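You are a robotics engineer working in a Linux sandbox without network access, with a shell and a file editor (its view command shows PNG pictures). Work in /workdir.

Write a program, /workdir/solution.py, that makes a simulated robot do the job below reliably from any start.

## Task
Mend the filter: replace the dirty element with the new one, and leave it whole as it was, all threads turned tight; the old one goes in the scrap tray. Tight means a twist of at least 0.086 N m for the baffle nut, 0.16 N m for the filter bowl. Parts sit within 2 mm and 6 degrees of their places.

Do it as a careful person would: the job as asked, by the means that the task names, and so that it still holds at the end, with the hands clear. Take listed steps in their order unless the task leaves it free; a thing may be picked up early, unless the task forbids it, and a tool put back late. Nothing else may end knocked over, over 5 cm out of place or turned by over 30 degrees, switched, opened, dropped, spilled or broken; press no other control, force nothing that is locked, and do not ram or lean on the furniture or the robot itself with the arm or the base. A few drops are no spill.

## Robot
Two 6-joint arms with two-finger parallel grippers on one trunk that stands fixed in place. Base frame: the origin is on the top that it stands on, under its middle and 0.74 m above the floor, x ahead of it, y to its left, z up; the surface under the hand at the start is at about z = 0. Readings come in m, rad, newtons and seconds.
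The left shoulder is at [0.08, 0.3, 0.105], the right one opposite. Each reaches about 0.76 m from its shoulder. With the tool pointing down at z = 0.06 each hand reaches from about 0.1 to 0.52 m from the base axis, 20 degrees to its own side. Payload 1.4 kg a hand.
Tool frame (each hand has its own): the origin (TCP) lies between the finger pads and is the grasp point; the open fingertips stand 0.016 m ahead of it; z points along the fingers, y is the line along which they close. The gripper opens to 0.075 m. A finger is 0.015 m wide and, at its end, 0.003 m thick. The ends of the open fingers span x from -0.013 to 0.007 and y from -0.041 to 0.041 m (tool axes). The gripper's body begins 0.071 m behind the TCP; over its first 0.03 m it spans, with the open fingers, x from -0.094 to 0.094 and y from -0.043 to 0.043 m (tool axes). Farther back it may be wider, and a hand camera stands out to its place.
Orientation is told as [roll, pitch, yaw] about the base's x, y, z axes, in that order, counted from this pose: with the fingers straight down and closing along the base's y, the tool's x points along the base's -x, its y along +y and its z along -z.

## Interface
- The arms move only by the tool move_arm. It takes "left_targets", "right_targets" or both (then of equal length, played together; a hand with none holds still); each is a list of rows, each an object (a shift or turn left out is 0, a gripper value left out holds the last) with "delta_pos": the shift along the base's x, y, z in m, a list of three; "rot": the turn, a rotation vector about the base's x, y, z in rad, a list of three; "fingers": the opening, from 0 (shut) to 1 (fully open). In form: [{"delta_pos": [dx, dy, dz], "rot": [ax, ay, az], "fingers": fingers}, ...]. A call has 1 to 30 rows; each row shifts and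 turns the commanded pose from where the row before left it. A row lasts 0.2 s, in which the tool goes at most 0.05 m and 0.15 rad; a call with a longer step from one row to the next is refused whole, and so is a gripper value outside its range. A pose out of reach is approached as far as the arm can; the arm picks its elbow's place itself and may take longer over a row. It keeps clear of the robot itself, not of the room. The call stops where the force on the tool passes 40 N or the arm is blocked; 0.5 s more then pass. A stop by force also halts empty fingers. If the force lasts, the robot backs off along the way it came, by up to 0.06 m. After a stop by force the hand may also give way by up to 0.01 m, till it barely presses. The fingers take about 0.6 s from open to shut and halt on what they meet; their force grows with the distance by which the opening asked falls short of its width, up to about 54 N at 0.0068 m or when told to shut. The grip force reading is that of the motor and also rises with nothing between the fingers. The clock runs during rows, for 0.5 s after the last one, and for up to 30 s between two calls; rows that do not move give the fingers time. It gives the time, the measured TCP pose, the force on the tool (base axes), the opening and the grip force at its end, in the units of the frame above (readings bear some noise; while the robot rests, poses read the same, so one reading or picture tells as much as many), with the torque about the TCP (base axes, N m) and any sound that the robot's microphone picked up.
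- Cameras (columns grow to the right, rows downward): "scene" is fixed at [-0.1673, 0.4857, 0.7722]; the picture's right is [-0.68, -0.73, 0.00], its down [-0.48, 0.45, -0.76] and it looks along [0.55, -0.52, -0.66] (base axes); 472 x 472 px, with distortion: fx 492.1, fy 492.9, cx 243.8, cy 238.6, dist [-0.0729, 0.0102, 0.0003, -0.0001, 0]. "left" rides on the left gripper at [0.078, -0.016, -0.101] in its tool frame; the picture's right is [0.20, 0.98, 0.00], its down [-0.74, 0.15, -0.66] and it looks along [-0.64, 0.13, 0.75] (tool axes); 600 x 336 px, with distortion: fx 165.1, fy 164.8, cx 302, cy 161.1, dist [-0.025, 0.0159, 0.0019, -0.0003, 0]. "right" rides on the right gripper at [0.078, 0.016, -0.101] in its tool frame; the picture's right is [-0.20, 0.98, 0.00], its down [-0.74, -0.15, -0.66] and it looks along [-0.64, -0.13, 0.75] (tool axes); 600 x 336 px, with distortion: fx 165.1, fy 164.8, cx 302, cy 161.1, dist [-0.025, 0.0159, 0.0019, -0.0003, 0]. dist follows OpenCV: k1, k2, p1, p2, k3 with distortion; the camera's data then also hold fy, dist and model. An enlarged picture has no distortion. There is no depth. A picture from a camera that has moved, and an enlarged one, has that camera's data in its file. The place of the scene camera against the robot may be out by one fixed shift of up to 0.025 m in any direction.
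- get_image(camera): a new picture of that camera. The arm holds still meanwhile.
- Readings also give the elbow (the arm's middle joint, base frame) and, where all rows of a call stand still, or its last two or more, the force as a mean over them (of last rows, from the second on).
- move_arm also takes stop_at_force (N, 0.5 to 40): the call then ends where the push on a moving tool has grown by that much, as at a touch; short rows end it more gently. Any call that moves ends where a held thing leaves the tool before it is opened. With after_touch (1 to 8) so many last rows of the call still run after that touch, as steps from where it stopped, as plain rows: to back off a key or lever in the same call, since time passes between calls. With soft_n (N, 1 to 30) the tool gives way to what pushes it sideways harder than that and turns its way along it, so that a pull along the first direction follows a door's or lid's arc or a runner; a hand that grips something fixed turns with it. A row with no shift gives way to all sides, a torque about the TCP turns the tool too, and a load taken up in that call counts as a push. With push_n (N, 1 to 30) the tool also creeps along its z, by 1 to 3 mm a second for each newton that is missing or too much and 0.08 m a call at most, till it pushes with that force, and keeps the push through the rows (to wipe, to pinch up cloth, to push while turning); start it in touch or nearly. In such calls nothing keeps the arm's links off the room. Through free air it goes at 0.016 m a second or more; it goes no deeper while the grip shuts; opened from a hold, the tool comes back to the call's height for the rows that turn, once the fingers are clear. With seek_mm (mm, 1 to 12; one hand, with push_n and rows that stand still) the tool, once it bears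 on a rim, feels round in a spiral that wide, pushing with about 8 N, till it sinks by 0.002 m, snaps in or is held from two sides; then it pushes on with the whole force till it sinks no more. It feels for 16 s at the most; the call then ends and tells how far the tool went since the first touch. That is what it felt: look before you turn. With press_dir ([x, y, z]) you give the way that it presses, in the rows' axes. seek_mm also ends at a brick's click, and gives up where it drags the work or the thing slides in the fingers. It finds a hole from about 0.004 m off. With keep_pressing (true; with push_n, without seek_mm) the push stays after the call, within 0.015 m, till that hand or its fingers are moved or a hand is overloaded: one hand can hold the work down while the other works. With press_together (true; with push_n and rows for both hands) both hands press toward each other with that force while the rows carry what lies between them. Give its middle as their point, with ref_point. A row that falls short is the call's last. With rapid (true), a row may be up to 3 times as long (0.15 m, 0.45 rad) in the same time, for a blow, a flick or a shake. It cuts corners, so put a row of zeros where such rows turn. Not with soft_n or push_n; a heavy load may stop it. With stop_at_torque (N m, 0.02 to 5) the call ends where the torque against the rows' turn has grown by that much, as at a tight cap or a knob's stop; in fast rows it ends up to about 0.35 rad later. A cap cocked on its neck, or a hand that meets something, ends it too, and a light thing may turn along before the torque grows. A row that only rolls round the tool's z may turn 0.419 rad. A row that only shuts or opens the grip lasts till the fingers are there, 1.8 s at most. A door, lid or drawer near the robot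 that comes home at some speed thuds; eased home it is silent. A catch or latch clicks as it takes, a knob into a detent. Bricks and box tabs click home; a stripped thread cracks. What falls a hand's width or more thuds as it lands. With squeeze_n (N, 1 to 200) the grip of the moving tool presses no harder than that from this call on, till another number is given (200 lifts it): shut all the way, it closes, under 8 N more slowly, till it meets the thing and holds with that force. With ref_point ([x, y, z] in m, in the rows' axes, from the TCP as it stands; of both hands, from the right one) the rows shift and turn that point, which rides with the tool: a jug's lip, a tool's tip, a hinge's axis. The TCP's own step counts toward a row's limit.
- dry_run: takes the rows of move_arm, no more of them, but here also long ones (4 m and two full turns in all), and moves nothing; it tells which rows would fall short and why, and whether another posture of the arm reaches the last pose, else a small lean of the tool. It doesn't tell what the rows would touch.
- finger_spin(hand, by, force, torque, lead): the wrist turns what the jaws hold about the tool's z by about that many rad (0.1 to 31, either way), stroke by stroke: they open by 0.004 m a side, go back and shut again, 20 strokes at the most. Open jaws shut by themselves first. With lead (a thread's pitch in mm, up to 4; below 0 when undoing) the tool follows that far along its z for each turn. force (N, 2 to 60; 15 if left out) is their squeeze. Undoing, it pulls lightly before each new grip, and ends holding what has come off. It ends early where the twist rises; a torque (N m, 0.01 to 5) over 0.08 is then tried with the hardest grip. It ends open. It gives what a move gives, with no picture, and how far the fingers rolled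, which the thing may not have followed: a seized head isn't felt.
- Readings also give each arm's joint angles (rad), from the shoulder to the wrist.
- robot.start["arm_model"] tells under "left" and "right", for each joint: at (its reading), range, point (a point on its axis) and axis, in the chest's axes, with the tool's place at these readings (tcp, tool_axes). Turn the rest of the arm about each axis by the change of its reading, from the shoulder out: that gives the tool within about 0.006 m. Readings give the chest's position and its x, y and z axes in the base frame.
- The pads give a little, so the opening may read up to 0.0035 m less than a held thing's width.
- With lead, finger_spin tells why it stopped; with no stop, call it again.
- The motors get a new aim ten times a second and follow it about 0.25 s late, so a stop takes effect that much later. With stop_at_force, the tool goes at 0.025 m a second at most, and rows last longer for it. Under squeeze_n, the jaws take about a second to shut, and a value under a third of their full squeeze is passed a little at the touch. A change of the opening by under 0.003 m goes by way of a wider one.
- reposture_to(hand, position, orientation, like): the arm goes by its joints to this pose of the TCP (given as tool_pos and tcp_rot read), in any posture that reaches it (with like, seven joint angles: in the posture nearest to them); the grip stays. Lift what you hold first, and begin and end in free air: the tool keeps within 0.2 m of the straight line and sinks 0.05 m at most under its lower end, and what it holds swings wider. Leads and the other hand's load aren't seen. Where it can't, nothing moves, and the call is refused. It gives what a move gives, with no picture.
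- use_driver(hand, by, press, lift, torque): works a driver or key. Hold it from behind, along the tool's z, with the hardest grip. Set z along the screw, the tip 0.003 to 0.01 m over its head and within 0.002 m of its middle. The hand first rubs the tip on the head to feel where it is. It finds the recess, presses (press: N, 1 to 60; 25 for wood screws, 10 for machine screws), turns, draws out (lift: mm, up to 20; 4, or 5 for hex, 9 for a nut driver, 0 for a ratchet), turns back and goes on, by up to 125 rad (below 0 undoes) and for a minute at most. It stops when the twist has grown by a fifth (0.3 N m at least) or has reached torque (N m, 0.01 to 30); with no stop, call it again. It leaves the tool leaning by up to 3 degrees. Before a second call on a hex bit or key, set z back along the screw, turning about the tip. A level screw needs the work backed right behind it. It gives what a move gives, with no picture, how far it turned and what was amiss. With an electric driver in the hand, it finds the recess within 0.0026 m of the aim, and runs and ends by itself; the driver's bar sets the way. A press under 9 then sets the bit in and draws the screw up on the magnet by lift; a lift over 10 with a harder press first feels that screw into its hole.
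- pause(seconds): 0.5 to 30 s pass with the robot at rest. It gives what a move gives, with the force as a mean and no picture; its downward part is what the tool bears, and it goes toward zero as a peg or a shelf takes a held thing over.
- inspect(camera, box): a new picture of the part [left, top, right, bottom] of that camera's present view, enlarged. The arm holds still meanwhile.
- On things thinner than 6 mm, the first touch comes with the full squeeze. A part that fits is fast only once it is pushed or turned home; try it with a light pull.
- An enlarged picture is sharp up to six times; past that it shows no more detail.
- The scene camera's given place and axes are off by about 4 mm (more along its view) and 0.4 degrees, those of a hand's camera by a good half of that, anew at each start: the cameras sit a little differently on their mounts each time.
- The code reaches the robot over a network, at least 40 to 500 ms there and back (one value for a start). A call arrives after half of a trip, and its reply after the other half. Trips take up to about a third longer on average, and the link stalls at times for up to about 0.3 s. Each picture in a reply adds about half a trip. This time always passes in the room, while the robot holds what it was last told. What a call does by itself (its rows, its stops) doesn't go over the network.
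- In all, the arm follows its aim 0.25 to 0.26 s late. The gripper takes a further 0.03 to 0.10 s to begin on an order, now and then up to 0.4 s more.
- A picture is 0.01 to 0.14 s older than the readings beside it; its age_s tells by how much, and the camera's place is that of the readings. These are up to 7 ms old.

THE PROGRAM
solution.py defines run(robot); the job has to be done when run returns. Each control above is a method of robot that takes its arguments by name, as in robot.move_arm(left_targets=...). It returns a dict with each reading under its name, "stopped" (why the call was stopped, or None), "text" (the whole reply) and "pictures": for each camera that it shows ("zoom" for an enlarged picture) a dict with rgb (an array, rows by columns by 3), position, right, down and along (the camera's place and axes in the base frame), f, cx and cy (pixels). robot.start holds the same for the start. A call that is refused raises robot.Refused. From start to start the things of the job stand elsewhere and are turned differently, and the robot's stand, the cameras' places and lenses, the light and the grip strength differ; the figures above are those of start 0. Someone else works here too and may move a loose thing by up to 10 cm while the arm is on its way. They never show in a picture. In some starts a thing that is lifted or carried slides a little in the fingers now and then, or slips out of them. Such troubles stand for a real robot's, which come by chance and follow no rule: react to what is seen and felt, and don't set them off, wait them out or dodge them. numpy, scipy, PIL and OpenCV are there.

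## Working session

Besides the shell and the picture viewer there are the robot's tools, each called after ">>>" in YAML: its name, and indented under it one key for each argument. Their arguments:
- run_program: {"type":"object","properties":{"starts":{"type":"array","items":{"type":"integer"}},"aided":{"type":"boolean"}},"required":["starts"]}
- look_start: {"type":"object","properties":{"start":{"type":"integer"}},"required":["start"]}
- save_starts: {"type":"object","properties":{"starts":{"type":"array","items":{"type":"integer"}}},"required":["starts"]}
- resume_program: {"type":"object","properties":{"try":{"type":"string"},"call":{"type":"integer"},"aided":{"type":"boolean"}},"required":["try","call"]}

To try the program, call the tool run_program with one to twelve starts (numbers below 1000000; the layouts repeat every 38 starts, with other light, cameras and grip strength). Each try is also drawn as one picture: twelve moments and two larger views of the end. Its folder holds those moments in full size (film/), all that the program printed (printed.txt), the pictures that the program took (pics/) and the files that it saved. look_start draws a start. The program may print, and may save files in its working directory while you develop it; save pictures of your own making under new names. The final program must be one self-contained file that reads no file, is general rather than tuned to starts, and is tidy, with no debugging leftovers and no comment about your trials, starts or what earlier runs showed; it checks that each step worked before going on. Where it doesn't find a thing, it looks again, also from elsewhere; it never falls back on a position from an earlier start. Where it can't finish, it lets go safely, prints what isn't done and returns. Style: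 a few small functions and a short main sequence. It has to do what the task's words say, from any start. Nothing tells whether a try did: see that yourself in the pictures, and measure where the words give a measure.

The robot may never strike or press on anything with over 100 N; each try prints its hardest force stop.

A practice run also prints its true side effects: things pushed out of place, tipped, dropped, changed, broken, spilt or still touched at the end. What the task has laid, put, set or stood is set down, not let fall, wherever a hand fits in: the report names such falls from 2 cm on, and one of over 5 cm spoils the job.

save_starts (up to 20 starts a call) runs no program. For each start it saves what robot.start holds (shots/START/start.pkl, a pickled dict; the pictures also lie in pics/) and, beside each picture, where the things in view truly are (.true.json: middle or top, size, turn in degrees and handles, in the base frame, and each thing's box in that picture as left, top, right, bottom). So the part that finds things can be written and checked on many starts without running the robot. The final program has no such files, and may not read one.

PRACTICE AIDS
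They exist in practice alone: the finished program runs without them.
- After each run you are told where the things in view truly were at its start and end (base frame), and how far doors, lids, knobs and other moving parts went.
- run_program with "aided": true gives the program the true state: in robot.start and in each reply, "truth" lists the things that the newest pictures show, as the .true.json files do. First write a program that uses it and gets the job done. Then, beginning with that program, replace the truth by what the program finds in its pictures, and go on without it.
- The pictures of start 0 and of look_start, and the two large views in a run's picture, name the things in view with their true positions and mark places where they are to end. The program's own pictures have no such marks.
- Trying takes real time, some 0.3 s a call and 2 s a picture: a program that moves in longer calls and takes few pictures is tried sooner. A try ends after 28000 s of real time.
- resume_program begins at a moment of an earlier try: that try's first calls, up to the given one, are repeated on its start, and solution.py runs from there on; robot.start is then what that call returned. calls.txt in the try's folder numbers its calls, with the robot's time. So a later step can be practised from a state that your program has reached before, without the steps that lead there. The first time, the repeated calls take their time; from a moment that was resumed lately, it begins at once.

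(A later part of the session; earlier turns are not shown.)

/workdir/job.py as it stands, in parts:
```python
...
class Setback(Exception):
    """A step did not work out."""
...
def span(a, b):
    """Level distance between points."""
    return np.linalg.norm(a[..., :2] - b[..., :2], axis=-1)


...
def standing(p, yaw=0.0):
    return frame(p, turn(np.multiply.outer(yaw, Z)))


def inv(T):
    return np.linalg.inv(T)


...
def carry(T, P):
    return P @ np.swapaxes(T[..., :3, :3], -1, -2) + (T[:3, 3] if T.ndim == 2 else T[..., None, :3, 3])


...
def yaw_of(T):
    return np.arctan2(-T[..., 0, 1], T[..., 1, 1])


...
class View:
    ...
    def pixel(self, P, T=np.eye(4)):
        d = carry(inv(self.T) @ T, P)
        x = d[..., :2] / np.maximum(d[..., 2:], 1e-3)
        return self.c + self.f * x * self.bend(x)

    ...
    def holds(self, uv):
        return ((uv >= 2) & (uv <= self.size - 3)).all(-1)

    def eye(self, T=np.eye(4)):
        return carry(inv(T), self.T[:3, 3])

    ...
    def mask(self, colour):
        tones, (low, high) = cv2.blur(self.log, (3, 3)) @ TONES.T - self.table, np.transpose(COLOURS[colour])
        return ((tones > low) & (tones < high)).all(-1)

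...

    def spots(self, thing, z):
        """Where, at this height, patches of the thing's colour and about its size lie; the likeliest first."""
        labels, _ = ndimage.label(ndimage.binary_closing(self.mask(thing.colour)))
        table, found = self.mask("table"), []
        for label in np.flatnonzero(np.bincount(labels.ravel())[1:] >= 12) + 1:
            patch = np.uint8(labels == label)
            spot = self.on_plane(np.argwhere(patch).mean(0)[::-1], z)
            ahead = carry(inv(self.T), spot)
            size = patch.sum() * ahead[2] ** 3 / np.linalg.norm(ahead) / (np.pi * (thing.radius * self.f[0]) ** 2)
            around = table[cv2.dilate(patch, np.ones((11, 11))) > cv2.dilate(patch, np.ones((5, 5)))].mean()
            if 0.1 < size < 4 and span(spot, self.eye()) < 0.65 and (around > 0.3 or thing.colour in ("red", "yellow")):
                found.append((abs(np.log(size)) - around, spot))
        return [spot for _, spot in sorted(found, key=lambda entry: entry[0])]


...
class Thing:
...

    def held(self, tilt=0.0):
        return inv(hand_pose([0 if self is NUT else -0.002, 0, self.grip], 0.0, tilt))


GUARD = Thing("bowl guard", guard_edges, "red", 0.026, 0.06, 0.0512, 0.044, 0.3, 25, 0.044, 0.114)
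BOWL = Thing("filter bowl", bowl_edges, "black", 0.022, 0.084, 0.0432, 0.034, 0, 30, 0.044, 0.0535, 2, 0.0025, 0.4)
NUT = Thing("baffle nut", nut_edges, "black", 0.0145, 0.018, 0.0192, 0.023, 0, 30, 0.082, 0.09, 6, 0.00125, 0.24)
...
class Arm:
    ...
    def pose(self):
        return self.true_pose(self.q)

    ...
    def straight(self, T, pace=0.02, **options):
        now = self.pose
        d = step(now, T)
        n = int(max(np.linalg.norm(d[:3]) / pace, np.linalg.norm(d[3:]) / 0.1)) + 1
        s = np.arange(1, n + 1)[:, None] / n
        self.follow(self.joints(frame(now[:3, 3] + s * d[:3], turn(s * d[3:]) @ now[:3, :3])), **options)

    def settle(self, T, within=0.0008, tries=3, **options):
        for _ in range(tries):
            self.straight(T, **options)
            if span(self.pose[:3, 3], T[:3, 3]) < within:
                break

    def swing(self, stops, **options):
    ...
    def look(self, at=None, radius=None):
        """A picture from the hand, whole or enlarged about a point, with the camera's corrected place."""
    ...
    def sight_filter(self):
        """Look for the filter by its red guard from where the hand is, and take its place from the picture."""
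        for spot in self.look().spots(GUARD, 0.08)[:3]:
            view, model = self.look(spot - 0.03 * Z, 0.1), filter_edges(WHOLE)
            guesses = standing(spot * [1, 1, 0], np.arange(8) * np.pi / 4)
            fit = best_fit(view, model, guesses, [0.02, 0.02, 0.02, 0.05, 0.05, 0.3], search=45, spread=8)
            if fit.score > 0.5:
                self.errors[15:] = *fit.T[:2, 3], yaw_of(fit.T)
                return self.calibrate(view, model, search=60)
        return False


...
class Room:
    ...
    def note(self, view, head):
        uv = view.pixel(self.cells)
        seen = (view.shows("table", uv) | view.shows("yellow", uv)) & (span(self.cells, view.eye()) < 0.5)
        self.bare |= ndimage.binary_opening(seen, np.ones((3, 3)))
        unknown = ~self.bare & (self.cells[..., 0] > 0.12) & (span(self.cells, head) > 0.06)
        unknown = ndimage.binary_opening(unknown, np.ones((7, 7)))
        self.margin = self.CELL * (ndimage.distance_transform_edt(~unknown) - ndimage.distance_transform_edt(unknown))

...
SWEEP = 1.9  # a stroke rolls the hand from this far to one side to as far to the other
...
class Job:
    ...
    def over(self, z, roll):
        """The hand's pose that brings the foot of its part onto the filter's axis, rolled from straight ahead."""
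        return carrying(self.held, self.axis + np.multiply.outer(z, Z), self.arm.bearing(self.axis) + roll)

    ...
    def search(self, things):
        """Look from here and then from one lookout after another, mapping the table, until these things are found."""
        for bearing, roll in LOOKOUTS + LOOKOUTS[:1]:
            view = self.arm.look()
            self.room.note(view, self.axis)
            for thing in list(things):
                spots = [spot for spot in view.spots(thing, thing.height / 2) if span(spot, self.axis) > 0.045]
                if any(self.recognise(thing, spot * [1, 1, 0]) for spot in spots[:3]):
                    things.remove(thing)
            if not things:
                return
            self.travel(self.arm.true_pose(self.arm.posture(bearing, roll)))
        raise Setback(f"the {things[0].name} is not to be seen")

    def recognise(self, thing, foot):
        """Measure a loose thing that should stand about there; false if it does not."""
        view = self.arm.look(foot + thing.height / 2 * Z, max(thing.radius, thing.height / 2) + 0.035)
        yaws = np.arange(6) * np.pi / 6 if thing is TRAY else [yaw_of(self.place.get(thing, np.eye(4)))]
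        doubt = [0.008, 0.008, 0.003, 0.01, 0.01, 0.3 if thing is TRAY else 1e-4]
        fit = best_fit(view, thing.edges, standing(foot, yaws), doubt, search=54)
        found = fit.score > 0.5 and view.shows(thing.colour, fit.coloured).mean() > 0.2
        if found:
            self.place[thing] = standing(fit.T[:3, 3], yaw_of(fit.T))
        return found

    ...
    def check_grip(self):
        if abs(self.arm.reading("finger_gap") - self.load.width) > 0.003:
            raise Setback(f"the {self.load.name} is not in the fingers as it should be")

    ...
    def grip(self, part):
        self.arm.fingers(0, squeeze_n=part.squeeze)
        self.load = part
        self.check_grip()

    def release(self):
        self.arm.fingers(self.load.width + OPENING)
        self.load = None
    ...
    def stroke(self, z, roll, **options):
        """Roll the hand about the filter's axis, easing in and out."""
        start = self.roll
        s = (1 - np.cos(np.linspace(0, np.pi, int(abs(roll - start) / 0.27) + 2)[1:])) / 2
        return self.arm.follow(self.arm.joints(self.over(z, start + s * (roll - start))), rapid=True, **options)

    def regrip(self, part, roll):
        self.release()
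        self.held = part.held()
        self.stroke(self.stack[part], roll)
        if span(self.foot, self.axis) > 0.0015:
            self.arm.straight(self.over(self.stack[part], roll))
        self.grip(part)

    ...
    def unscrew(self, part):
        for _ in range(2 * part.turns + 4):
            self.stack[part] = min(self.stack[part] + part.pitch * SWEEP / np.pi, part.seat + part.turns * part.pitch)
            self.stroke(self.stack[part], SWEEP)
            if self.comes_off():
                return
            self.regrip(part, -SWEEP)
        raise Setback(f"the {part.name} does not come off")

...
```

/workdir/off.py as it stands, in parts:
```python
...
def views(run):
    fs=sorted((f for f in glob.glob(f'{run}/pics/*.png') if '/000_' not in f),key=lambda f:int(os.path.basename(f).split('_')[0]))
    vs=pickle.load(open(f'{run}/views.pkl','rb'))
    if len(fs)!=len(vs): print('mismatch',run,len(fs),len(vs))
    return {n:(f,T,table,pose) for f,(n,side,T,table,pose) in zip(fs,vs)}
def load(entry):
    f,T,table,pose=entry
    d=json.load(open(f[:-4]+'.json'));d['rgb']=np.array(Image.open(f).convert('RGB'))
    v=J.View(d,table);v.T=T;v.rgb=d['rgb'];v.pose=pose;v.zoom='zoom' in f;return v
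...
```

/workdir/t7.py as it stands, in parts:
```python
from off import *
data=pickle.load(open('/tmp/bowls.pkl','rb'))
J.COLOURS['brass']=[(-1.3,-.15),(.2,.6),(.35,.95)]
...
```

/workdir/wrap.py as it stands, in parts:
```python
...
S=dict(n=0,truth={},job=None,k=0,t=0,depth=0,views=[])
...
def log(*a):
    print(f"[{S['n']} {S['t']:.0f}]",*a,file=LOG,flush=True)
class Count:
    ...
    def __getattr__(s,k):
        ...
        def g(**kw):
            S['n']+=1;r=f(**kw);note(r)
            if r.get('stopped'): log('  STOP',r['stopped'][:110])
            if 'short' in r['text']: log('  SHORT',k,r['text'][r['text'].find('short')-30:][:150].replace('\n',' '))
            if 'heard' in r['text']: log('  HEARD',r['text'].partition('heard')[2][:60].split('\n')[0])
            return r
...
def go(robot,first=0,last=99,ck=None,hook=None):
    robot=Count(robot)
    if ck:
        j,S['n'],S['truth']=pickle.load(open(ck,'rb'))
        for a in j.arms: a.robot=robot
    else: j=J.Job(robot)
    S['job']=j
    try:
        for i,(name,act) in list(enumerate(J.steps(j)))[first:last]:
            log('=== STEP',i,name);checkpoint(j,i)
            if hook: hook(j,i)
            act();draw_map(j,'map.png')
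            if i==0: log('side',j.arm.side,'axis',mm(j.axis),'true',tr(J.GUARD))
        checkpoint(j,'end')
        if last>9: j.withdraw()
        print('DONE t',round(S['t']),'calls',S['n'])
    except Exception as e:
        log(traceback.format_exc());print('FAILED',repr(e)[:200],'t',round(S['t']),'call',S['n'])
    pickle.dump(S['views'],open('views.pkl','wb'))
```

```bash
cd /workdir && python - <<'EOF'
s=open('job.py').read()
def rep(a,b,n=1):
    global s
    assert s.count(a)==n,(a,s.count(a))
    s=s.replace(a,b)
rep('''    def spots(self, thing, z):
        """Where, at this height, patches of the thing's colour and about its size lie; the likeliest first."""
        labels, _ = ndimage.label(ndimage.binary_closing(self.mask(thing.colour)))
        table, found = self.mask("table"), []
        for label in np.flatnonzero(np.bincount(labels.ravel())[1:] >= 12) + 1:''','''    def spots(self, colour, radius, z):
        """Where, at this height, patches of a colour and about this size lie; the likeliest first."""
        labels, _ = ndimage.label(ndimage.binary_closing(self.mask(colour)))
        table, found = self.mask("table"), []
        for label in np.flatnonzero(np.bincount(labels.ravel())[1:] >= 10) + 1:''')
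rep("(np.pi * (thing.radius * self.f[0]) ** 2)","(np.pi * (radius * self.f[0]) ** 2)")
rep('(around > 0.3 or thing.colour in ("red", "yellow"))','(around > 0.3 or colour in ("red", "yellow"))')
rep("self.look().spots(GUARD, 0.08)[:3]","self.look().spots(GUARD.colour, GUARD.radius, 0.08)[:3]")
rep("view.spots(thing, thing.height / 2)","view.spots(*thing.patch())")
rep('''    def held(self, tilt=0.0):''','''    def patch(self):
        """The colour, radius and height of what shows best: of the clear bowl, that is its drain."""
        return (self.colour, 0.005, 0.078) if self is BOWL else (self.colour, self.radius, self.height / 2)

    def held(self, tilt=0.0):''')
rep('bowl_edges, "black"','bowl_edges, "brass"')
rep("found = fit.score > 0.5 and view","found = fit.score > 0.45 and view")
rep('''        for _ in range(tries):
            self.straight(T, **options)
            if span(self.pose[:3, 3], T[:3, 3]) < within:
                break
''','''        def miss():
            return np.linalg.norm((self.pose - T)[:3, 3] * [1, 1, 0.5])

        for _ in range(tries):
            if miss() > within:
                self.straight(T, **options)
        if miss() > 0.006:
            raise Setback("the hand does not get to its place")
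''')
rep('''        self.load = part
        self.check_grip()
''','''        self.load = part
        self.check_grip()
        if part in self.stack:
            self.held = inv(self.arm.pose) @ standing(self.axis + self.stack[part] * Z, yaw_of(self.arm.pose @ self.held))
''')
rep('''        if span(self.foot, self.axis) > 0.0015:
            self.arm.straight(self.over(self.stack[part], roll))
''','''        self.arm.settle(self.over(self.stack[part], roll), within=0.0015, tries=2)
''')
rep("self.stroke(self.stack[part], SWEEP)\n","self.stroke(self.stack[part], SWEEP, bound=True)\n")
open('job.py','w').write(s)
s=open('wrap.py').read()
rep("S['n']+=1;r=f(**kw);note(r)","S['n']+=1;r=f(**kw);note(r)\n            if S['t']-S.get('t0',0)>S.get('limit',330): raise RuntimeError('step too long')")
rep("log('=== STEP',i,name);","S['t0']=S['t'];log('=== STEP',i,name);")
rep("    S['job']=j\n","    S['job']=j;S['t']=robot.start['t']\n")
open('wrap.py','w').write(s)
EOF
cat > t8.py <<'EOF'
from off import *
data=pickle.load(open('/tmp/bowls.pkl','rb'))
for run,n,T in data:
    V=views(run);o=[]
    for m in [m for m in sorted(V) if m>=n][:45]:
        w=load(V[m]);p=J.carry(T,.079*J.Z)
        if w.zoom or not w.holds(w.pixel(p)): continue
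        sp=w.spots(*J.BOWL.patch());k=[i for i,x in enumerate(sp) if J.span(x,p)<.02]
        o.append(f"{np.linalg.norm(w.eye()-p):.2f}:{k[0] if k else '-'}/{len(sp)}")
    print(run,*o)
EOF
python t8.py
```

```text
runs/020_start12 0.16:0/2 0.32:-/1 0.26:0/2 0.22:-/0 0.42:-/2 0.24:0/1 0.30:-/0 0.29:0/1 0.16:0/2 0.32:-/1 0.26:0/1 0.22:-/0 0.42:-/0
runs/020_start17 0.16:0/1 0.23:-/1 0.25:0/1 0.31:-/1 0.23:0/2 0.30:-/1 0.42:-/1 0.28:0/1 0.16:0/2 0.23:-/1 0.25:0/1 0.31:-/1 0.23:0/1 0.30:-/0
runs/020_start22 0.16:0/1 0.23:0/1 0.25:0/1 0.28:0/1 0.23:0/1 0.33:-/0 0.38:-/0 0.30:0/1 0.16:0/1 0.23:0/1 0.25:0/1
runs/020_start4 0.16:0/1 0.22:1/3 0.26:-/0 0.29:-/0 0.23:0/1 0.31:-/1 0.41:-/0 0.16:-/1 0.22:-/1 0.26:-/1 0.30:-/0 0.23:-/1 0.31:-/0 0.41:-/1
runs/020_start29 0.16:0/1 0.30:-/0 0.24:0/1 0.22:-/0 0.39:-/0 0.23:0/1 0.28:-/0 0.26:0/1 0.16:0/1 0.30:-/0 0.24:0/1 0.22:-/0 0.39:0/1 0.22:0/1 0.28:-/0 0.26:0/1
runs/020_start37 0.16:0/1 0.22:-/0 0.27:0/1 0.32:-/0 0.26:0/1 0.30:-/0 0.42:-/0 0.31:0/1 0.16:0/1 0.22:-/0 0.28:0/1
```

>>> run_program:
  starts: [12,29,17,4,22,1,3,5,11,13,14,16]
  aided: true

```text
start 12: the program ran to its end; ended at 299 s after 209 calls; force stops 0; side effects: none; picture: runs/021_start12/film.png
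truly, at the start (base frame, m): new element middle [0.138, -0.249, 0.014], turned 176.0 degrees; baffle nut middle [0.268, -0.375, 0.091], turned -90.0 degrees; filter bowl middle [0.268, -0.375, 0.086], turned -90.0 degrees; bowl guard middle [0.268, -0.375, 0.074], turned -90.0 degrees; dirty element middle [0.268, -0.375, 0.068], turned -90.0 degrees; scrap tray top [0.119, -0.486, 0.004], turned 141.0 degrees; signal tower leaflet middle [0.537, 0.185, 0.133], turned -90.0 degrees; air filter leaflet middle [0.458, -0.431, 0.133], turned -93.0 degrees; buzzer middle [0.318, 0.06, 0.014], turned 90.0 degrees; scrap tray middle [0.119, -0.486, 0.015], turned -39.0 degrees; red lens middle [0.198, 0.08, 0.029], turned 90.0 degrees; green lens middle [0.228, -0.005, 0.029], turned 90.0 degrees
truly, at the end (base frame, m): new element middle [0.138, -0.249, 0.014], turned 176.0 degrees; baffle nut middle [0.239, -0.099, 0.009], turned -118.0 degrees; filter bowl middle [0.3, -0.199, 0.042], turned -8.0 degrees; bowl guard middle [0.239, -0.499, 0.03], turned -119.0 degrees; dirty element middle [0.119, -0.486, 0.018], turned -113.0 degrees; scrap tray top [0.119, -0.486, 0.004], turned 141.0 degrees; scrap tray middle [0.119, -0.486, 0.015], turned -39.0 degrees; red lens middle [0.198, 0.08, 0.029], turned 90.0 degrees; buzzer middle [0.318, 0.06, 0.014], turned 90.0 degrees; signal tower leaflet middle [0.537, 0.185, 0.133], turned -90.0 degrees; green lens middle [0.228, -0.005, 0.029], turned 90.0 degrees; air filter leaflet middle [0.458, -0.431, 0.133], turned -93.0 degrees
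Setback with the new element: a place is out of reach
Setback with the new element: a place is out of reach
Setback with the new element: a place is out of reach
Setback with the new element: a place is out of reach
Setback with the new element: a place is out of reach
FAILED Setback('too many setbacks with the new element') t 299 call 209

start 29: the program ran to its end; ended at 647 s after 416 calls; force stops 0; side effects: wj guard is still touched; picture: runs/021_start29/film.png
truly, at the start (base frame, m): new element middle [0.126, -0.127, 0.014], turned 143.0 degrees; baffle nut middle [0.218, -0.325, 0.091], turned -90.0 degrees; filter bowl middle [0.218, -0.325, 0.086], turned -90.0 degrees; bowl guard middle [0.218, -0.325, 0.074], turned -90.0 degrees; dirty element middle [0.218, -0.325, 0.068], turned -90.0 degrees; scrap tray top [0.303, -0.34, 0.004], turned -101.0 degrees; signal tower leaflet middle [0.487, 0.235, 0.133], turned -90.0 degrees; scrap tray middle [0.303, -0.34, 0.015], turned 79.0 degrees; air filter leaflet middle [0.47, -0.303, 0.133], turned -88.0 degrees; buzzer middle [0.268, 0.11, 0.014], turned 90.0 degrees; red lens middle [0.148, 0.13, 0.029], turned 90.0 degrees; green lens middle [0.178, 0.045, 0.029], turned 90.0 degrees
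truly, at the end (base frame, m): new element middle [0.218, -0.325, 0.068], turned 141.0 degrees; baffle nut middle [0.218, -0.325, 0.091], turned -64.0 degrees; filter bowl middle [0.218, -0.325, 0.086], turned 48.0 degrees; bowl guard middle [0.267, -0.482, 0.03], turned -171.0 degrees; dirty element middle [0.294, -0.337, 0.018], turned -55.0 degrees; scrap tray top [0.303, -0.34, 0.004], turned -101.0 degrees; scrap tray middle [0.303, -0.34, 0.015], turned 79.0 degrees; red lens middle [0.148, 0.13, 0.029], turned 90.0 degrees; signal tower leaflet middle [0.487, 0.235, 0.133], turned -90.0 degrees; air filter leaflet middle [0.47, -0.303, 0.133], turned -88.0 degrees; green lens middle [0.178, 0.045, 0.029], turned 90.0 degrees
Setback with the bowl guard: the bowl guard does not go down to its seat
Setback with the bowl guard: something lies under the bowl guard
Setback with the bowl guard: something lies under the bowl guard
Setback with the bowl guard: something lies under the bowl guard
Setback with the bowl guard: something lies under the bowl guard
FAILED Setback('too many setbacks with the bowl guard') t 647 call 416

start 17: the program ran to its end; ended at 584 s after 344 calls; force stops 0; side effects: none; picture: runs/021_start17/film.png
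truly, at the start (base frame, m): new element middle [0.374, 0.102, 0.014], turned 51.0 degrees; baffle nut middle [0.268, 0.075, 0.091], turned -90.0 degrees; filter bowl middle [0.268, 0.075, 0.086], turned -90.0 degrees; bowl guard middle [0.268, 0.075, 0.074], turned -90.0 degrees; scrap tray top [0.26, -0.061, 0.004], turned -4.0 degrees; buzzer middle [0.318, 0.51, 0.014], turned 90.0 degrees; air filter leaflet middle [0.517, 0.052, 0.133], turned -88.0 degrees; scrap tray middle [0.26, -0.061, 0.015], turned 176.0 degrees; red lens middle [0.198, 0.53, 0.029], turned 90.0 degrees; signal tower leaflet middle [0.537, 0.635, 0.133], turned -90.0 degrees
truly, at the end (base frame, m): new element middle [0.268, 0.076, 0.068], turned 91.0 degrees; baffle nut middle [0.268, 0.075, 0.091], turned -59.0 degrees; filter bowl middle [0.268, 0.075, 0.086], turned 55.0 degrees; bowl guard middle [0.268, 0.075, 0.074], turned -90.0 degrees; dirty element middle [0.262, -0.062, 0.018], turned -105.0 degrees; scrap tray top [0.26, -0.061, 0.004], turned -4.0 degrees; scrap tray middle [0.26, -0.061, 0.015], turned 176.0 degrees; air filter leaflet middle [0.517, 0.052, 0.133], turned -88.0 degrees; signal tower leaflet middle [0.537, 0.635, 0.133], turned -90.0 degrees
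DONE t 584 calls 344

start 4: the program ran to its end; ended at 575 s after 376 calls; force stops 0; side effects: none; picture: runs/021_start4/film.png
truly, at the start (base frame, m): new element middle [0.308, 0.078, 0.014], turned -46.0 degrees; baffle nut middle [0.368, -0.125, 0.091], turned -90.0 degrees; filter bowl middle [0.368, -0.125, 0.086], turned -90.0 degrees; bowl guard middle [0.368, -0.125, 0.074], turned -90.0 degrees; dirty element middle [0.368, -0.125, 0.068], turned -90.0 degrees; scrap tray top [0.24, -0.116, 0.004], turned -154.0 degrees; buzzer middle [0.418, 0.31, 0.014], turned 90.0 degrees; green lens middle [0.328, 0.245, 0.029], turned 90.0 degrees; red lens middle [0.298, 0.33, 0.029], turned 90.0 degrees; air filter leaflet middle [0.601, -0.178, 0.133], turned -97.0 degrees; scrap tray middle [0.24, -0.116, 0.015], turned 26.0 degrees; signal tower leaflet middle [0.637, 0.435, 0.133], turned -90.0 degrees
truly, at the end (base frame, m): new element middle [0.368, -0.125, 0.068], turned -64.0 degrees; baffle nut middle [0.368, -0.125, 0.091], turned -67.0 degrees; filter bowl middle [0.368, -0.125, 0.086], turned 55.0 degrees; bowl guard middle [0.368, -0.125, 0.074], turned -90.0 degrees; dirty element middle [0.241, -0.117, 0.018], turned -90.0 degrees; scrap tray top [0.24, -0.116, 0.004], turned -154.0 degrees; red lens middle [0.298, 0.33, 0.029], turned 90.0 degrees; green lens middle [0.328, 0.245, 0.029], turned 90.0 degrees; buzzer middle [0.418, 0.31, 0.014], turned 90.0 degrees; scrap tray middle [0.24, -0.116, 0.015], turned 26.0 degrees; air filter leaflet middle [0.601, -0.178, 0.133], turned -97.0 degrees; signal tower leaflet middle [0.637, 0.435, 0.133], turned -90.0 degrees
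Setback with the new element: stopped in row 10 (right hand): the held thing left the tool; the commanded pose is now the measured one
DONE t 575 calls 376

start 22: the program ran to its end; ended at 565 s after 360 calls; force stops 0; side effects: none; picture: runs/021_start22/film.png
truly, at the start (base frame, m): new element middle [0.149, 0.055, 0.014], turned 67.0 degrees; baffle nut middle [0.368, 0.075, 0.091], turned -90.0 degrees; filter bowl middle [0.368, 0.075, 0.086], turned -90.0 degrees; bowl guard middle [0.368, 0.075, 0.074], turned -90.0 degrees; dirty element middle [0.368, 0.075, 0.068], turned -90.0 degrees; scrap tray top [0.301, -0.101, 0.004], turned 61.0 degrees; green lens middle [0.328, 0.445, 0.029], turned 90.0 degrees; buzzer middle [0.418, 0.51, 0.014], turned 90.0 degrees; scrap tray middle [0.301, -0.101, 0.015], turned -119.0 degrees; red lens middle [0.298, 0.53, 0.029], turned 90.0 degrees; air filter leaflet middle [0.56, 0.029, 0.133], turned -106.0 degrees; signal tower leaflet middle [0.637, 0.635, 0.133], turned -90.0 degrees
truly, at the end (base frame, m): new element middle [0.368, 0.075, 0.068], turned 100.0 degrees; baffle nut middle [0.368, 0.075, 0.091], turned -63.0 degrees; filter bowl middle [0.368, 0.075, 0.086], turned 57.0 degrees; bowl guard middle [0.368, 0.075, 0.074], turned -90.0 degrees; dirty element middle [0.303, -0.1, 0.018], turned -79.0 degrees; scrap tray top [0.301, -0.101, 0.004], turned 61.0 degrees; green lens middle [0.328, 0.445, 0.029], turned 90.0 degrees; scrap tray middle [0.301, -0.101, 0.015], turned -119.0 degrees; red lens middle [0.298, 0.53, 0.029], turned 90.0 degrees; buzzer middle [0.418, 0.51, 0.014], turned 90.0 degrees; air filter leaflet middle [0.56, 0.029, 0.133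], turned -106.0 degrees
DONE t 565 calls 360

start 1: the program ran to its end; ended at 623 s after 343 calls; force stops 0; side effects: none; picture: runs/021_start1/film.png
truly, at the start (base frame, m): new element middle [0.33, 0.156, 0.014], turned -176.0 degrees; baffle nut middle [0.368, 0.075, 0.091], turned -90.0 degrees; filter bowl middle [0.368, 0.075, 0.086], turned -90.0 degrees; bowl guard middle [0.368, 0.075, 0.074], turned -90.0 degrees; dirty element middle [0.368, 0.075, 0.068], turned -90.0 degrees; scrap tray top [0.245, -0.067, 0.004], turned 93.0 degrees; green lens middle [0.328, 0.445, 0.029], turned 90.0 degrees; buzzer middle [0.418, 0.51, 0.014], turned 90.0 degrees; red lens middle [0.298, 0.53, 0.029], turned 90.0 degrees; air filter leaflet middle [0.574, 0.07, 0.133], turned -82.0 degrees; scrap tray middle [0.245, -0.067, 0.015], turned -87.0 degrees; signal tower leaflet middle [0.637, 0.635, 0.133], turned -90.0 degrees
truly, at the end (base frame, m): new element middle [0.368, 0.075, 0.068], turned -168.0 degrees; baffle nut middle [0.368, 0.075, 0.091], turned -64.0 degrees; filter bowl middle [0.368, 0.075, 0.086], turned 57.0 degrees; bowl guard middle [0.368, 0.075, 0.074], turned -90.0 degrees; dirty element middle [0.245, -0.066, 0.018], turned -47.0 degrees; scrap tray top [0.245, -0.067, 0.004], turned 93.0 degrees; green lens middle [0.328, 0.445, 0.029], turned 90.0 degrees; red lens middle [0.298, 0.53, 0.029], turned 90.0 degrees; scrap tray middle [0.245, -0.067, 0.015], turned -87.0 degrees; buzzer middle [0.418, 0.51, 0.014], turned 90.0 degrees; air filter leaflet middle [0.574, 0.07, 0.133], turned -82.0 degrees
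DONE t 623 calls 343

start 3: the program ran to its end; ended at 617 s after 327 calls; force stops 0; side effects: none; picture: runs/021_start3/film.png
truly, at the start (base frame, m): new element middle [0.253, -0.21, 0.014], turned 12.0 degrees; baffle nut middle [0.368, -0.325, 0.091], turned -90.0 degrees; filter bowl middle [0.368, -0.325, 0.086], turned -90.0 degrees; bowl guard middle [0.368, -0.325, 0.074], turned -90.0 degrees; dirty element middle [0.368, -0.325, 0.068], turned -90.0 degrees; scrap tray top [0.293, -0.433, 0.004], turned 117.0 degrees; air filter leaflet middle [0.571, -0.319, 0.133], turned -108.0 degrees; scrap tray middle [0.293, -0.433, 0.015], turned -63.0 degrees; red lens middle [0.298, 0.13, 0.029], turned 90.0 degrees; buzzer middle [0.418, 0.11, 0.014], turned 90.0 degrees; signal tower leaflet middle [0.637, 0.235, 0.133], turned -90.0 degrees; green lens middle [0.328, 0.045, 0.029], turned 90.0 degrees
truly, at the end (base frame, m): new element middle [0.368, -0.325, 0.068], turned -86.0 degrees; baffle nut middle [0.368, -0.325, 0.091], turned -61.0 degrees; filter bowl middle [0.368, -0.325, 0.086], turned 57.0 degrees; bowl guard middle [0.368, -0.325, 0.074], turned -91.0 degrees; dirty element middle [0.293, -0.433, 0.018], turned -63.0 degrees; scrap tray top [0.293, -0.433, 0.004], turned 117.0 degrees; red lens middle [0.298, 0.13, 0.029], turned 90.0 degrees; scrap tray middle [0.293, -0.433, 0.015], turned -63.0 degrees; buzzer middle [0.418, 0.11, 0.014], turned 90.0 degrees; green lens middle [0.328, 0.045, 0.029], turned 90.0 degrees; air filter leaflet middle [0.571, -0.319, 0.133], turned -108.0 degrees; signal tower leaflet middle [0.637, 0.235, 0.133], turned -90.0 degrees
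DONE t 617 calls 327

start 5: the program ran to its end; ended at 541 s after 333 calls; force stops 0; side effects: none; picture: runs/021_start5/film.png
truly, at the start (base frame, m): new element middle [0.279, -0.135, 0.014], turned 27.0 degrees; baffle nut middle [0.368, -0.225, 0.091], turned -90.0 degrees; filter bowl middle [0.368, -0.225, 0.086], turned -90.0 degrees; bowl guard middle [0.368, -0.225, 0.074], turned -90.0 degrees; dirty element middle [0.368, -0.225, 0.068], turned -90.0 degrees; scrap tray top [0.215, -0.22, 0.004], turned -93.0 degrees; buzzer middle [0.418, 0.21, 0.014], turned 90.0 degrees; red lens middle [0.298, 0.23, 0.029], turned 90.0 degrees; air filter leaflet middle [0.567, -0.323, 0.133], turned -72.0 degrees; green lens middle [0.328, 0.145, 0.029], turned 90.0 degrees; scrap tray middle [0.215, -0.22, 0.015], turned 87.0 degrees; signal tower leaflet middle [0.637, 0.335, 0.133], turned -90.0 degrees
truly, at the end (base frame, m): new element middle [0.368, -0.225, 0.068], turned 2.0 degrees; baffle nut middle [0.368, -0.225, 0.091], turned -71.0 degrees; filter bowl middle [0.368, -0.225, 0.086], turned 60.0 degrees; bowl guard middle [0.368, -0.225, 0.074], turned -91.0 degrees; dirty element middle [0.214, -0.22, 0.018], turned -109.0 degrees; scrap tray top [0.215, -0.22, 0.004], turned -93.0 degrees; red lens middle [0.298, 0.23, 0.029], turned 90.0 degrees; scrap tray middle [0.215, -0.22, 0.015], turned 87.0 degrees; green lens middle [0.328, 0.145, 0.029], turned 90.0 degrees; buzzer middle [0.418, 0.21, 0.014], turned 90.0 degrees; air filter leaflet middle [0.567, -0.323, 0.133], turned -72.0 degrees; signal tower leaflet middle [0.637, 0.335, 0.133], turned -90.0 degrees
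DONE t 540 calls 333

start 11: the program ran to its end; ended at 291 s after 184 calls; force stops 0; side effects: wj baffle is still touched; picture: runs/021_start11/film.png
truly, at the start (base frame, m): new element middle [0.209, -0.253, 0.014], turned -58.0 degrees; baffle nut middle [0.268, -0.375, 0.091], turned -90.0 degrees; filter bowl middle [0.268, -0.375, 0.086], turned -90.0 degrees; bowl guard middle [0.268, -0.375, 0.074], turned -90.0 degrees; dirty element middle [0.268, -0.375, 0.068], turned -90.0 degrees; scrap tray top [0.186, -0.456, 0.004], turned -62.0 degrees; air filter leaflet middle [0.446, -0.37, 0.133], turned -80.0 degrees; signal tower leaflet middle [0.537, 0.185, 0.133], turned -90.0 degrees; scrap tray middle [0.186, -0.456, 0.015], turned 118.0 degrees; buzzer middle [0.318, 0.06, 0.014], turned 90.0 degrees; red lens middle [0.198, 0.08, 0.029], turned 90.0 degrees; green lens middle [0.228, -0.005, 0.029], turned 90.0 degrees
truly, at the end (base frame, m): new element middle [0.209, -0.253, 0.014], turned -58.0 degrees; baffle nut middle [0.199, -0.598, 0.009], turned 127.0 degrees; filter bowl middle [0.269, -0.097, 0.042], turned 19.0 degrees; bowl guard middle [0.303, -0.538, 0.03], turned -115.0 degrees; scrap tray top [0.186, -0.456, 0.004], turned -62.0 degrees; scrap tray middle [0.186, -0.456, 0.015], turned 118.0 degrees; red lens middle [0.198, 0.08, 0.029], turned 90.0 degrees; buzzer middle [0.318, 0.06, 0.014], turned 90.0 degrees; signal tower leaflet middle [0.537, 0.185, 0.133], turned -90.0 degrees; air filter leaflet middle [0.446, -0.37, 0.133], turned -80.0 degrees; green lens middle [0.228, -0.005, 0.029], turned 90.0 degrees
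Setback with the baffle nut: something lies under the baffle nut
Setback with the baffle nut: something lies under the baffle nut
Setback with the baffle nut: something lies under the baffle nut
Setback with the baffle nut: something lies under the baffle nut
Setback with the baffle nut: something lies under the baffle nut
FAILED Setback('too many setbacks with the baffle nut') t 291 call 184

start 13: the program ran to its end; ended at 559 s after 347 calls; force stops 0; side effects: none; picture: runs/021_start13/film.png
truly, at the start (base frame, m): new element middle [0.152, 0.061, 0.014], turned 144.0 degrees; baffle nut middle [0.318, 0.025, 0.091], turned -90.0 degrees; filter bowl middle [0.318, 0.025, 0.086], turned -90.0 degrees; bowl guard middle [0.318, 0.025, 0.074], turned -90.0 degrees; dirty element middle [0.318, 0.025, 0.068], turned -90.0 degrees; scrap tray top [0.223, -0.107, 0.004], turned 129.0 degrees; green lens middle [0.278, 0.395, 0.029], turned 90.0 degrees; buzzer middle [0.368, 0.46, 0.014], turned 90.0 degrees; red lens middle [0.248, 0.48, 0.029], turned 90.0 degrees; scrap tray middle [0.223, -0.107, 0.015], turned -51.0 degrees; air filter leaflet middle [0.564, -0.062, 0.133], turned -91.0 degrees; signal tower leaflet middle [0.587, 0.585, 0.133], turned -90.0 degrees
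truly, at the end (base frame, m): new element middle [0.318, 0.025, 0.068], turned 165.0 degrees; baffle nut middle [0.318, 0.025, 0.091], turned -59.0 degrees; filter bowl middle [0.318, 0.025, 0.086], turned 58.0 degrees; bowl guard middle [0.318, 0.025, 0.074], turned -90.0 degrees; dirty element middle [0.222, -0.107, 0.018], turned 179.0 degrees; scrap tray top [0.223, -0.107, 0.004], turned 129.0 degrees; green lens middle [0.278, 0.395, 0.029], turned 90.0 degrees; red lens middle [0.248, 0.48, 0.029], turned 90.0 degrees; buzzer middle [0.368, 0.46, 0.014], turned 90.0 degrees; scrap tray middle [0.223, -0.107, 0.015], turned -51.0 degrees; air filter leaflet middle [0.564, -0.062, 0.133], turned -91.0 degrees; signal tower leaflet middle [0.587, 0.585, 0.133], turned -90.0 degrees
DONE t 559 calls 347

start 14: the program ran to its end; ended at 105 s after 216 calls; force stops 0; side effects: none; picture: runs/021_start14/film.png
truly, at the start (base frame, m): new element middle [0.193, 0.085, 0.014], turned -23.0 degrees; baffle nut middle [0.268, 0.075, 0.091], turned -90.0 degrees; filter bowl middle [0.268, 0.075, 0.086], turned -90.0 degrees; bowl guard middle [0.268, 0.075, 0.074], turned -90.0 degrees; scrap tray top [0.196, -0.049, 0.004], turned -8.0 degrees; air filter leaflet middle [0.511, 0.159, 0.133], turned -88.0 degrees; green lens middle [0.228, 0.445, 0.029], turned 90.0 degrees; buzzer middle [0.318, 0.51, 0.014], turned 90.0 degrees; red lens middle [0.198, 0.53, 0.029], turned 90.0 degrees; scrap tray middle [0.196, -0.049, 0.015], turned 172.0 degrees; signal tower leaflet middle [0.537, 0.635, 0.133], turned -90.0 degrees
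truly, at the end (base frame, m): new element middle [0.193, 0.085, 0.014], turned -23.0 degrees; baffle nut middle [0.268, 0.075, 0.091], turned -90.0 degrees; filter bowl middle [0.268, 0.075, 0.086], turned -90.0 degrees; bowl guard middle [0.268, 0.075, 0.074], turned -90.0 degrees; dirty element middle [0.268, 0.075, 0.068], turned -90.0 degrees; scrap tray top [0.196, -0.049, 0.004], turned -8.0 degrees; scrap tray middle [0.196, -0.049, 0.015], turned 172.0 degrees; green lens middle [0.228, 0.445, 0.029], turned 90.0 degrees; red lens middle [0.198, 0.53, 0.029], turned 90.0 degrees; buzzer middle [0.318, 0.51, 0.014], turned 90.0 degrees
Setback with the bowl guard: the hand has no room or does not reach
Setback with the bowl guard: the hand has no room or does not reach
Setback with the bowl guard: the hand has no room or does not reach
Setback with the bowl guard: the hand has no room or does not reach
Setback with the bowl guard: the hand has no room or does not reach
FAILED Setback('too many setbacks with the bowl guard') t 101 call 216

start 16: the program ran to its end; ended at 554 s after 324 calls; force stops 0; side effects: none; picture: runs/021_start16/film.png
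truly, at the start (base frame, m): new element middle [0.269, -0.206, 0.014], turned 83.0 degrees; baffle nut middle [0.318, -0.325, 0.091], turned -90.0 degrees; filter bowl middle [0.318, -0.325, 0.086], turned -90.0 degrees; bowl guard middle [0.318, -0.325, 0.074], turned -90.0 degrees; dirty element middle [0.318, -0.325, 0.068], turned -90.0 degrees; scrap tray top [0.328, -0.431, 0.004], turned 81.0 degrees; air filter leaflet middle [0.526, -0.389, 0.133], turned -80.0 degrees; scrap tray middle [0.328, -0.431, 0.015], turned -99.0 degrees; signal tower leaflet middle [0.587, 0.235, 0.133], turned -90.0 degrees; buzzer middle [0.368, 0.11, 0.014], turned 90.0 degrees; red lens middle [0.248, 0.13, 0.029], turned 90.0 degrees; green lens middle [0.278, 0.045, 0.029], turned 90.0 degrees
truly, at the end (base frame, m): new element middle [0.318, -0.325, 0.068], turned 52.0 degrees; baffle nut middle [0.318, -0.325, 0.091], turned -61.0 degrees; filter bowl middle [0.318, -0.325, 0.086], turned 52.0 degrees; bowl guard middle [0.318, -0.325, 0.074], turned -90.0 degrees; dirty element middle [0.326, -0.431, 0.018], turned -91.0 degrees; scrap tray top [0.328, -0.431, 0.004], turned 81.0 degrees; red lens middle [0.248, 0.13, 0.029], turned 90.0 degrees; scrap tray middle [0.328, -0.431, 0.015], turned -99.0 degrees; buzzer middle [0.368, 0.11, 0.014], turned 90.0 degrees; air filter leaflet middle [0.526, -0.389, 0.133], turned -80.0 degrees; green lens middle [0.278, 0.045, 0.029], turned 90.0 degrees; signal tower leaflet middle [0.587, 0.235, 0.133], turned -90.0 degrees
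DONE t 554 calls 324
```

```bash
cd /workdir; for s in 17 4 22 1 3 5 13 16 29; do echo == $s; grep -B2 "tighten" runs/021_start$s/log.txt | grep -v STOP | cut -c1-190; done
```

```text
== 17
[274 479] stroke False tcp [278.7, 73.2, 105.6] roll -1.41 lean 0 gap 0.0188 F [-5.4, 5.9, -0.8] Mz -0.07 foot-axis [-2.1, -0.8, 82.7] 
[280 484] tighten baffle nut True tcp [280.0, 73.5, 105.4] roll -1.72 lean 0 gap 0.019 F [2.8, -2.0, 2.3] Mz 0.27 foot-axis [-0.7, -0.4, 82.5] 
--
[318 553] stroke False tcp [277.8, 74.1, 77.1] roll 0.78 lean 1 gap 0.0431 F [2.2, -1.2, 0.9] Mz -0.25 foot-axis [-1.3, -0.5, 44.1] 
[322 557] tighten filter bowl True tcp [277.3, 74.1, 77.2] roll 0.64 lean 1 gap 0.0433 F [-1.5, 0.5, -0.4] Mz 0.7 foot-axis [-1.8, -0.3, 44.3] 
== 4
[272 440] stroke False tcp [371.1, -118.1, 105.4] roll -1.60 lean 1 gap 0.0189 F [-5.0, -0.8, 0.4] Mz -0.13 foot-axis [-2.5, 0.1, 81.8] 
[278 445] tighten baffle nut False tcp [371.7, -118.3, 105.4] roll -1.93 lean 1 gap 0.0189 F [2.1, 0.4, 0.5] Mz 0.26 foot-axis [-1.6, 0.6, 81.8] 
--
[284 456] stroke False tcp [372.1, -117.8, 107.1] roll 1.12 lean 1 gap 0.0189 F [4.9, 3.0, 2.5] Mz -0.26 foot-axis [-0.2, 0.4, 81.6] 
[292 462] tighten baffle nut False tcp [372.1, -118.9, 107.2] roll 0.69 lean 0 gap 0.0189 F [-1.4, -2.0, -0.3] Mz 0.24 foot-axis [0.1, -0.8, 81.7] 
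--
[296 468] stroke False tcp [371.5, -118.2, 102.9] roll 1.89 lean 0 gap 0.0192 F [2.8, 2.8, 2.3] Mz -0.11 foot-axis [-0.3, 0.3, 81.8] 
[304 474] tighten baffle nut False tcp [371.7, -118.5, 103.0] roll 1.45 lean 0 gap 0.0189 F [-3.9, -3.3, -0.2] Mz 0.17 foot-axis [-0.3, -0.4, 81.9] 
--
[308 479] stroke False tcp [371.5, -118.1, 102.7] roll 1.87 lean 0 gap 0.0192 F [2.6, 3.0, 1.1] Mz -0.11 foot-axis [-0.1, 0.9, 81.9] 
[312 483] tighten baffle nut True tcp [371.6, -118.7, 102.5] roll 1.66 lean 0 gap 0.0189 F [-6.0, -6.3, -0.5] Mz 0.25 foot-axis [-0.0, 0.1, 81.7] 
--
[345 543] stroke False tcp [372.0, -120.3, 77.6] roll 0.61 lean 0 gap 0.0431 F [4.0, 2.7, 1.6] Mz -0.22 foot-axis [2.2, 0.4, 44.2] 
[352 549] tighten filter bowl True tcp [372.3, -120.0, 77.1] roll 0.28 lean 1 gap 0.0431 F [-2.3, -1.7, 0.3] Mz 0.55 foot-axis [3.2, -0.0, 43.8] 
== 22
[273 450] stroke False tcp [377.0, 82.0, 105.8] roll -1.51 lean 1 gap 0.0189 F [-2.0, 3.8, 0.2] Mz -0.13 foot-axis [-0.1, -0.2, 82.7] 
[281 456] tighten baffle nut True tcp [377.7, 81.9, 105.5] roll -1.95 lean 1 gap 0.0189 F [2.8, -2.9, 2.4] Mz 0.27 foot-axis [0.6, 0.3, 82.4] 
--
[318 519] stroke False tcp [377.2, 80.3, 79.2] roll 1.87 lean 0 gap 0.0432 F [2.5, -1.8, 2.5] Mz -0.06 foot-axis [0.7, 0.1, 44.2] 
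[326 526] tighten filter bowl False tcp [375.3, 80.0, 79.1] roll 1.41 lean 1 gap 0.0432 F [-1.5, 1.3, -0.2] Mz 0.08 foot-axis [-0.5, -0.5, 44.1] 
--
[330 532] stroke False tcp [378.5, 81.7, 76.5] roll 1.11 lean 1 gap 0.0429 F [5.4, -2.8, 2.5] Mz -0.31 foot-axis [3.3, 1.0, 44.0] 
[335 537] tighten filter bowl True tcp [379.0, 81.9, 76.3] roll 0.90 lean 1 gap 0.0432 F [-2.7, 4.0, -0.6] Mz 0.68 foot-axis [4.2, 0.9, 43.8] 
== 1
[267 503] stroke False tcp [357.6, 71.8, 105.2] roll -1.82 lean 1 gap 0.0189 F [-4.0, 3.8, 0.6] Mz 0.04 foot-axis [-1.0, 0.4, 82.2] 
[269 505] tighten baffle nut False tcp [358.1, 71.7, 105.2] roll -1.91 lean 0 gap 0.0189 F [-0.7, -0.7, -1.0] Mz 0.29 foot-axis [-0.1, 0.2, 82.3] 
--
[274 514] stroke False tcp [360.6, 73.9, 103.8] roll 1.86 lean 1 gap 0.0189 F [2.0, -1.8, 2.7] Mz -0.08 foot-axis [0.1, 0.2, 81.5] 
[276 516] tighten baffle nut True tcp [360.8, 74.2, 103.4] roll 1.78 lean 1 gap 0.0189 F [-0.6, -1.6, 0.3] Mz 0.27 foot-axis [0.1, 0.8, 81.2] 
--
[311 583] stroke False tcp [355.9, 70.5, 76.4] roll 0.62 lean 0 gap 0.0432 F [5.2, -3.1, 2.4] Mz -0.21 foot-axis [-0.7, -1.6, 45.0] 
[319 591] tighten filter bowl True tcp [356.7, 71.5, 75.9] roll 0.22 lean 0 gap 0.0432 F [-2.1, 0.6, 0.3] Mz 0.56 foot-axis [-0.2, -1.9, 44.4] 
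== 3
[260 508] stroke False tcp [368.0, -311.3, 104.1] roll -1.55 lean 1 gap 0.0189 F [-3.1, 1.1, 0.6] Mz -0.17 foot-axis [-1.3, 0.3, 82.0] 
[265 513] tighten baffle nut True tcp [368.2, -311.8, 104.0] roll -1.81 lean 0 gap 0.019 F [-1.5, -0.2, 0.3] Mz 0.36 foot-axis [-0.9, 0.3, 81.9] 
--
[300 582] stroke False tcp [368.2, -312.4, 78.5] roll 0.63 lean 1 gap 0.043 F [5.6, 1.0, 1.0] Mz -0.23 foot-axis [2.7, 1.7, 44.4] 
[304 587] tighten filter bowl True tcp [366.0, -313.5, 78.7] roll 0.47 lean 0 gap 0.043 F [-4.9, 2.1, 0.4] Mz 0.64 foot-axis [0.5, 0.3, 44.6] 
== 5
[262 443] stroke False tcp [358.2, -220.0, 103.5] roll -1.36 lean 1 gap 0.019 F [-3.6, 0.7, 0.3] Mz -0.13 foot-axis [0.8, -0.6, 81.2] 
[266 446] tighten baffle nut True tcp [358.4, -220.1, 104.3] roll -1.56 lean 0 gap 0.019 F [5.4, 0.3, 2.1] Mz 0.26 foot-axis [0.8, -0.6, 82.0] 
--
[301 508] stroke False tcp [356.9, -219.4, 77.8] roll 0.63 lean 0 gap 0.0432 F [3.1, 1.8, 1.1] Mz -0.2 foot-axis [1.0, 2.0, 43.9] 
[309 515] tighten filter bowl True tcp [355.6, -220.5, 77.4] roll 0.23 lean 0 gap 0.0429 F [-4.5, -0.8, 0.6] Mz 0.6 foot-axis [0.6, -0.2, 43.5] 
== 13
[281 464] stroke False tcp [323.5, 27.7, 104.4] roll -1.37 lean 1 gap 0.0188 F [-2.1, 4.1, 0.0] Mz -0.13 foot-axis [-1.6, -1.6, 82.5] 
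[284 466] tighten baffle nut True tcp [323.5, 26.9, 104.7] roll -1.51 lean 1 gap 0.0188 F [3.5, -3.9, 4.1] Mz 0.26 foot-axis [-1.7, -2.1, 82.8] 
--
[317 527] stroke False tcp [323.7, 27.4, 78.4] roll 0.58 lean 0 gap 0.0431 F [5.8, -5.0, 3.7] Mz -0.27 foot-axis [1.7, -0.3, 44.2] 
[323 532] tighten filter bowl True tcp [323.3, 27.5, 78.3] roll 0.32 lean 0 gap 0.0431 F [-4.1, 4.0, 0.1] Mz 0.59 foot-axis [1.7, -1.0, 44.1] 
== 16
[259 458] stroke False tcp [310.0, -318.3, 105.8] roll -1.49 lean 1 gap 0.0188 F [-1.5, 1.0, -1.1] Mz -0.16 foot-axis [-1.1, 0.4, 82.0] 
[261 459] tighten baffle nut True tcp [310.1, -318.5, 105.9] roll -1.56 lean 0 gap 0.0188 F [4.0, -1.6, 1.4] Mz 0.27 foot-axis [-1.1, 0.1, 82.1] 
--
[295 521] stroke False tcp [310.2, -319.0, 78.0] roll 0.71 lean 0 gap 0.0432 F [3.5, 1.2, 2.6] Mz -0.22 foot-axis [1.6, -0.6, 44.2] 
[300 526] tighten filter bowl True tcp [311.7, -318.9, 77.8] roll 0.49 lean 0 gap 0.0432 F [1.4, -0.6, 0.8] Mz 0.62 foot-axis [3.4, -0.8, 44.1] 
== 29
[241 433] stroke False tcp [209.2, -321.3, 105.0] roll -1.51 lean 0 gap 0.019 F [-0.9, 1.7, -0.1] Mz -0.11 foot-axis [-0.2, 0.8, 81.7] 
[249 440] tighten baffle nut False tcp [208.9, -322.0, 105.0] roll -1.96 lean 1 gap 0.019 F [-2.5, -2.0, 0.0] Mz 0.25 foot-axis [-0.6, 0.7, 81.7] 
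--
[253 448] stroke False tcp [208.4, -323.9, 105.8] roll 1.87 lean 0 gap 0.019 F [2.0, 1.7, 1.7] Mz -0.15 foot-axis [-0.1, -0.5, 81.8] 
[261 455] tighten baffle nut False tcp [207.8, -324.7, 105.9] roll 1.44 lean 1 gap 0.019 F [-1.9, 1.0, -0.7] Mz 0.21 foot-axis [-0.0, -1.9, 81.9] 
--
[265 460] stroke False tcp [208.5, -321.9, 105.2] roll 1.88 lean 0 gap 0.019 F [1.4, 0.5, 0.0] Mz -0.12 foot-axis [0.1, -0.8, 82.2] 
[273 467] tighten baffle nut False tcp [208.5, -322.4, 104.8] roll 1.44 lean 1 gap 0.019 F [-2.2, 1.8, -0.6] Mz 0.23 foot-axis [-0.3, -1.6, 81.8] 
--
[277 473] stroke False tcp [208.6, -322.9, 105.5] roll 1.40 lean 1 gap 0.019 F [2.6, 0.0, 2.0] Mz -0.09 foot-axis [-0.1, -0.9, 82.1] 
[285 480] tighten baffle nut False tcp [207.9, -323.4, 105.0] roll 0.96 lean 1 gap 0.019 F [-2.1, 1.0, -0.3] Mz 0.16 foot-axis [-0.7, -1.6, 81.6] 
--
[289 487] stroke False tcp [208.3, -323.4, 104.3] roll 1.38 lean 1 gap 0.019 F [1.7, 1.2, 1.0] Mz -0.06 foot-axis [-1.1, -2.9, 81.9] 
[297 494] tighten baffle nut False tcp [208.7, -322.5, 103.9] roll 0.94 lean 1 gap 0.019 F [-6.1, 2.0, -4.3] Mz 0.19 foot-axis [-1.0, -1.8, 81.4] 
--
[301 501] stroke False tcp [208.3, -323.0, 105.1] roll 1.35 lean 1 gap 0.019 F [2.5, -0.5, 1.3] Mz -0.09 foot-axis [-0.1, -0.4, 82.3] 
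[309 507] tighten baffle nut False tcp [207.6, -323.8, 104.5] roll 0.91 lean 1 gap 0.019 F [-3.2, 1.1, -0.4] Mz 0.26 foot-axis [-0.7, -1.9, 81.6] 
--
[313 513] stroke False tcp [208.7, -324.1, 105.4] roll 1.86 lean 1 gap 0.019 F [1.0, 1.2, 1.5] Mz -0.16 foot-axis [0.1, -0.7, 82.3] 
[321 520] tighten baffle nut False tcp [208.1, -324.1, 105.3] roll 1.42 lean 0 gap 0.019 F [-3.1, -1.6, -0.5] Mz 0.26 foot-axis [0.2, -1.0, 82.1] 
--
[325 526] stroke False tcp [208.4, -321.8, 105.6] roll 1.89 lean 0 gap 0.019 F [1.6, 0.9, 1.7] Mz -0.07 foot-axis [0.5, -0.6, 82.3] 
[327 527] tighten baffle nut True tcp [208.5, -322.0, 105.4] roll 1.80 lean 0 gap 0.019 F [-2.7, -1.3, -1.4] Mz 0.26 foot-axis [0.4, -1.0, 82.1] 
--
[370 596] stroke False tcp [206.6, -323.0, 78.1] roll 0.63 lean 1 gap 0.0432 F [2.3, 0.5, 0.1] Mz -0.15 foot-axis [-0.5, -0.4, 44.6] 
[374 599] tighten filter bowl True tcp [207.9, -323.2, 77.5] roll 0.46 lean 0 gap 0.0432 F [-5.4, 2.1, -0.2] Mz 0.58 foot-axis [1.3, -1.0, 44.0] 
```

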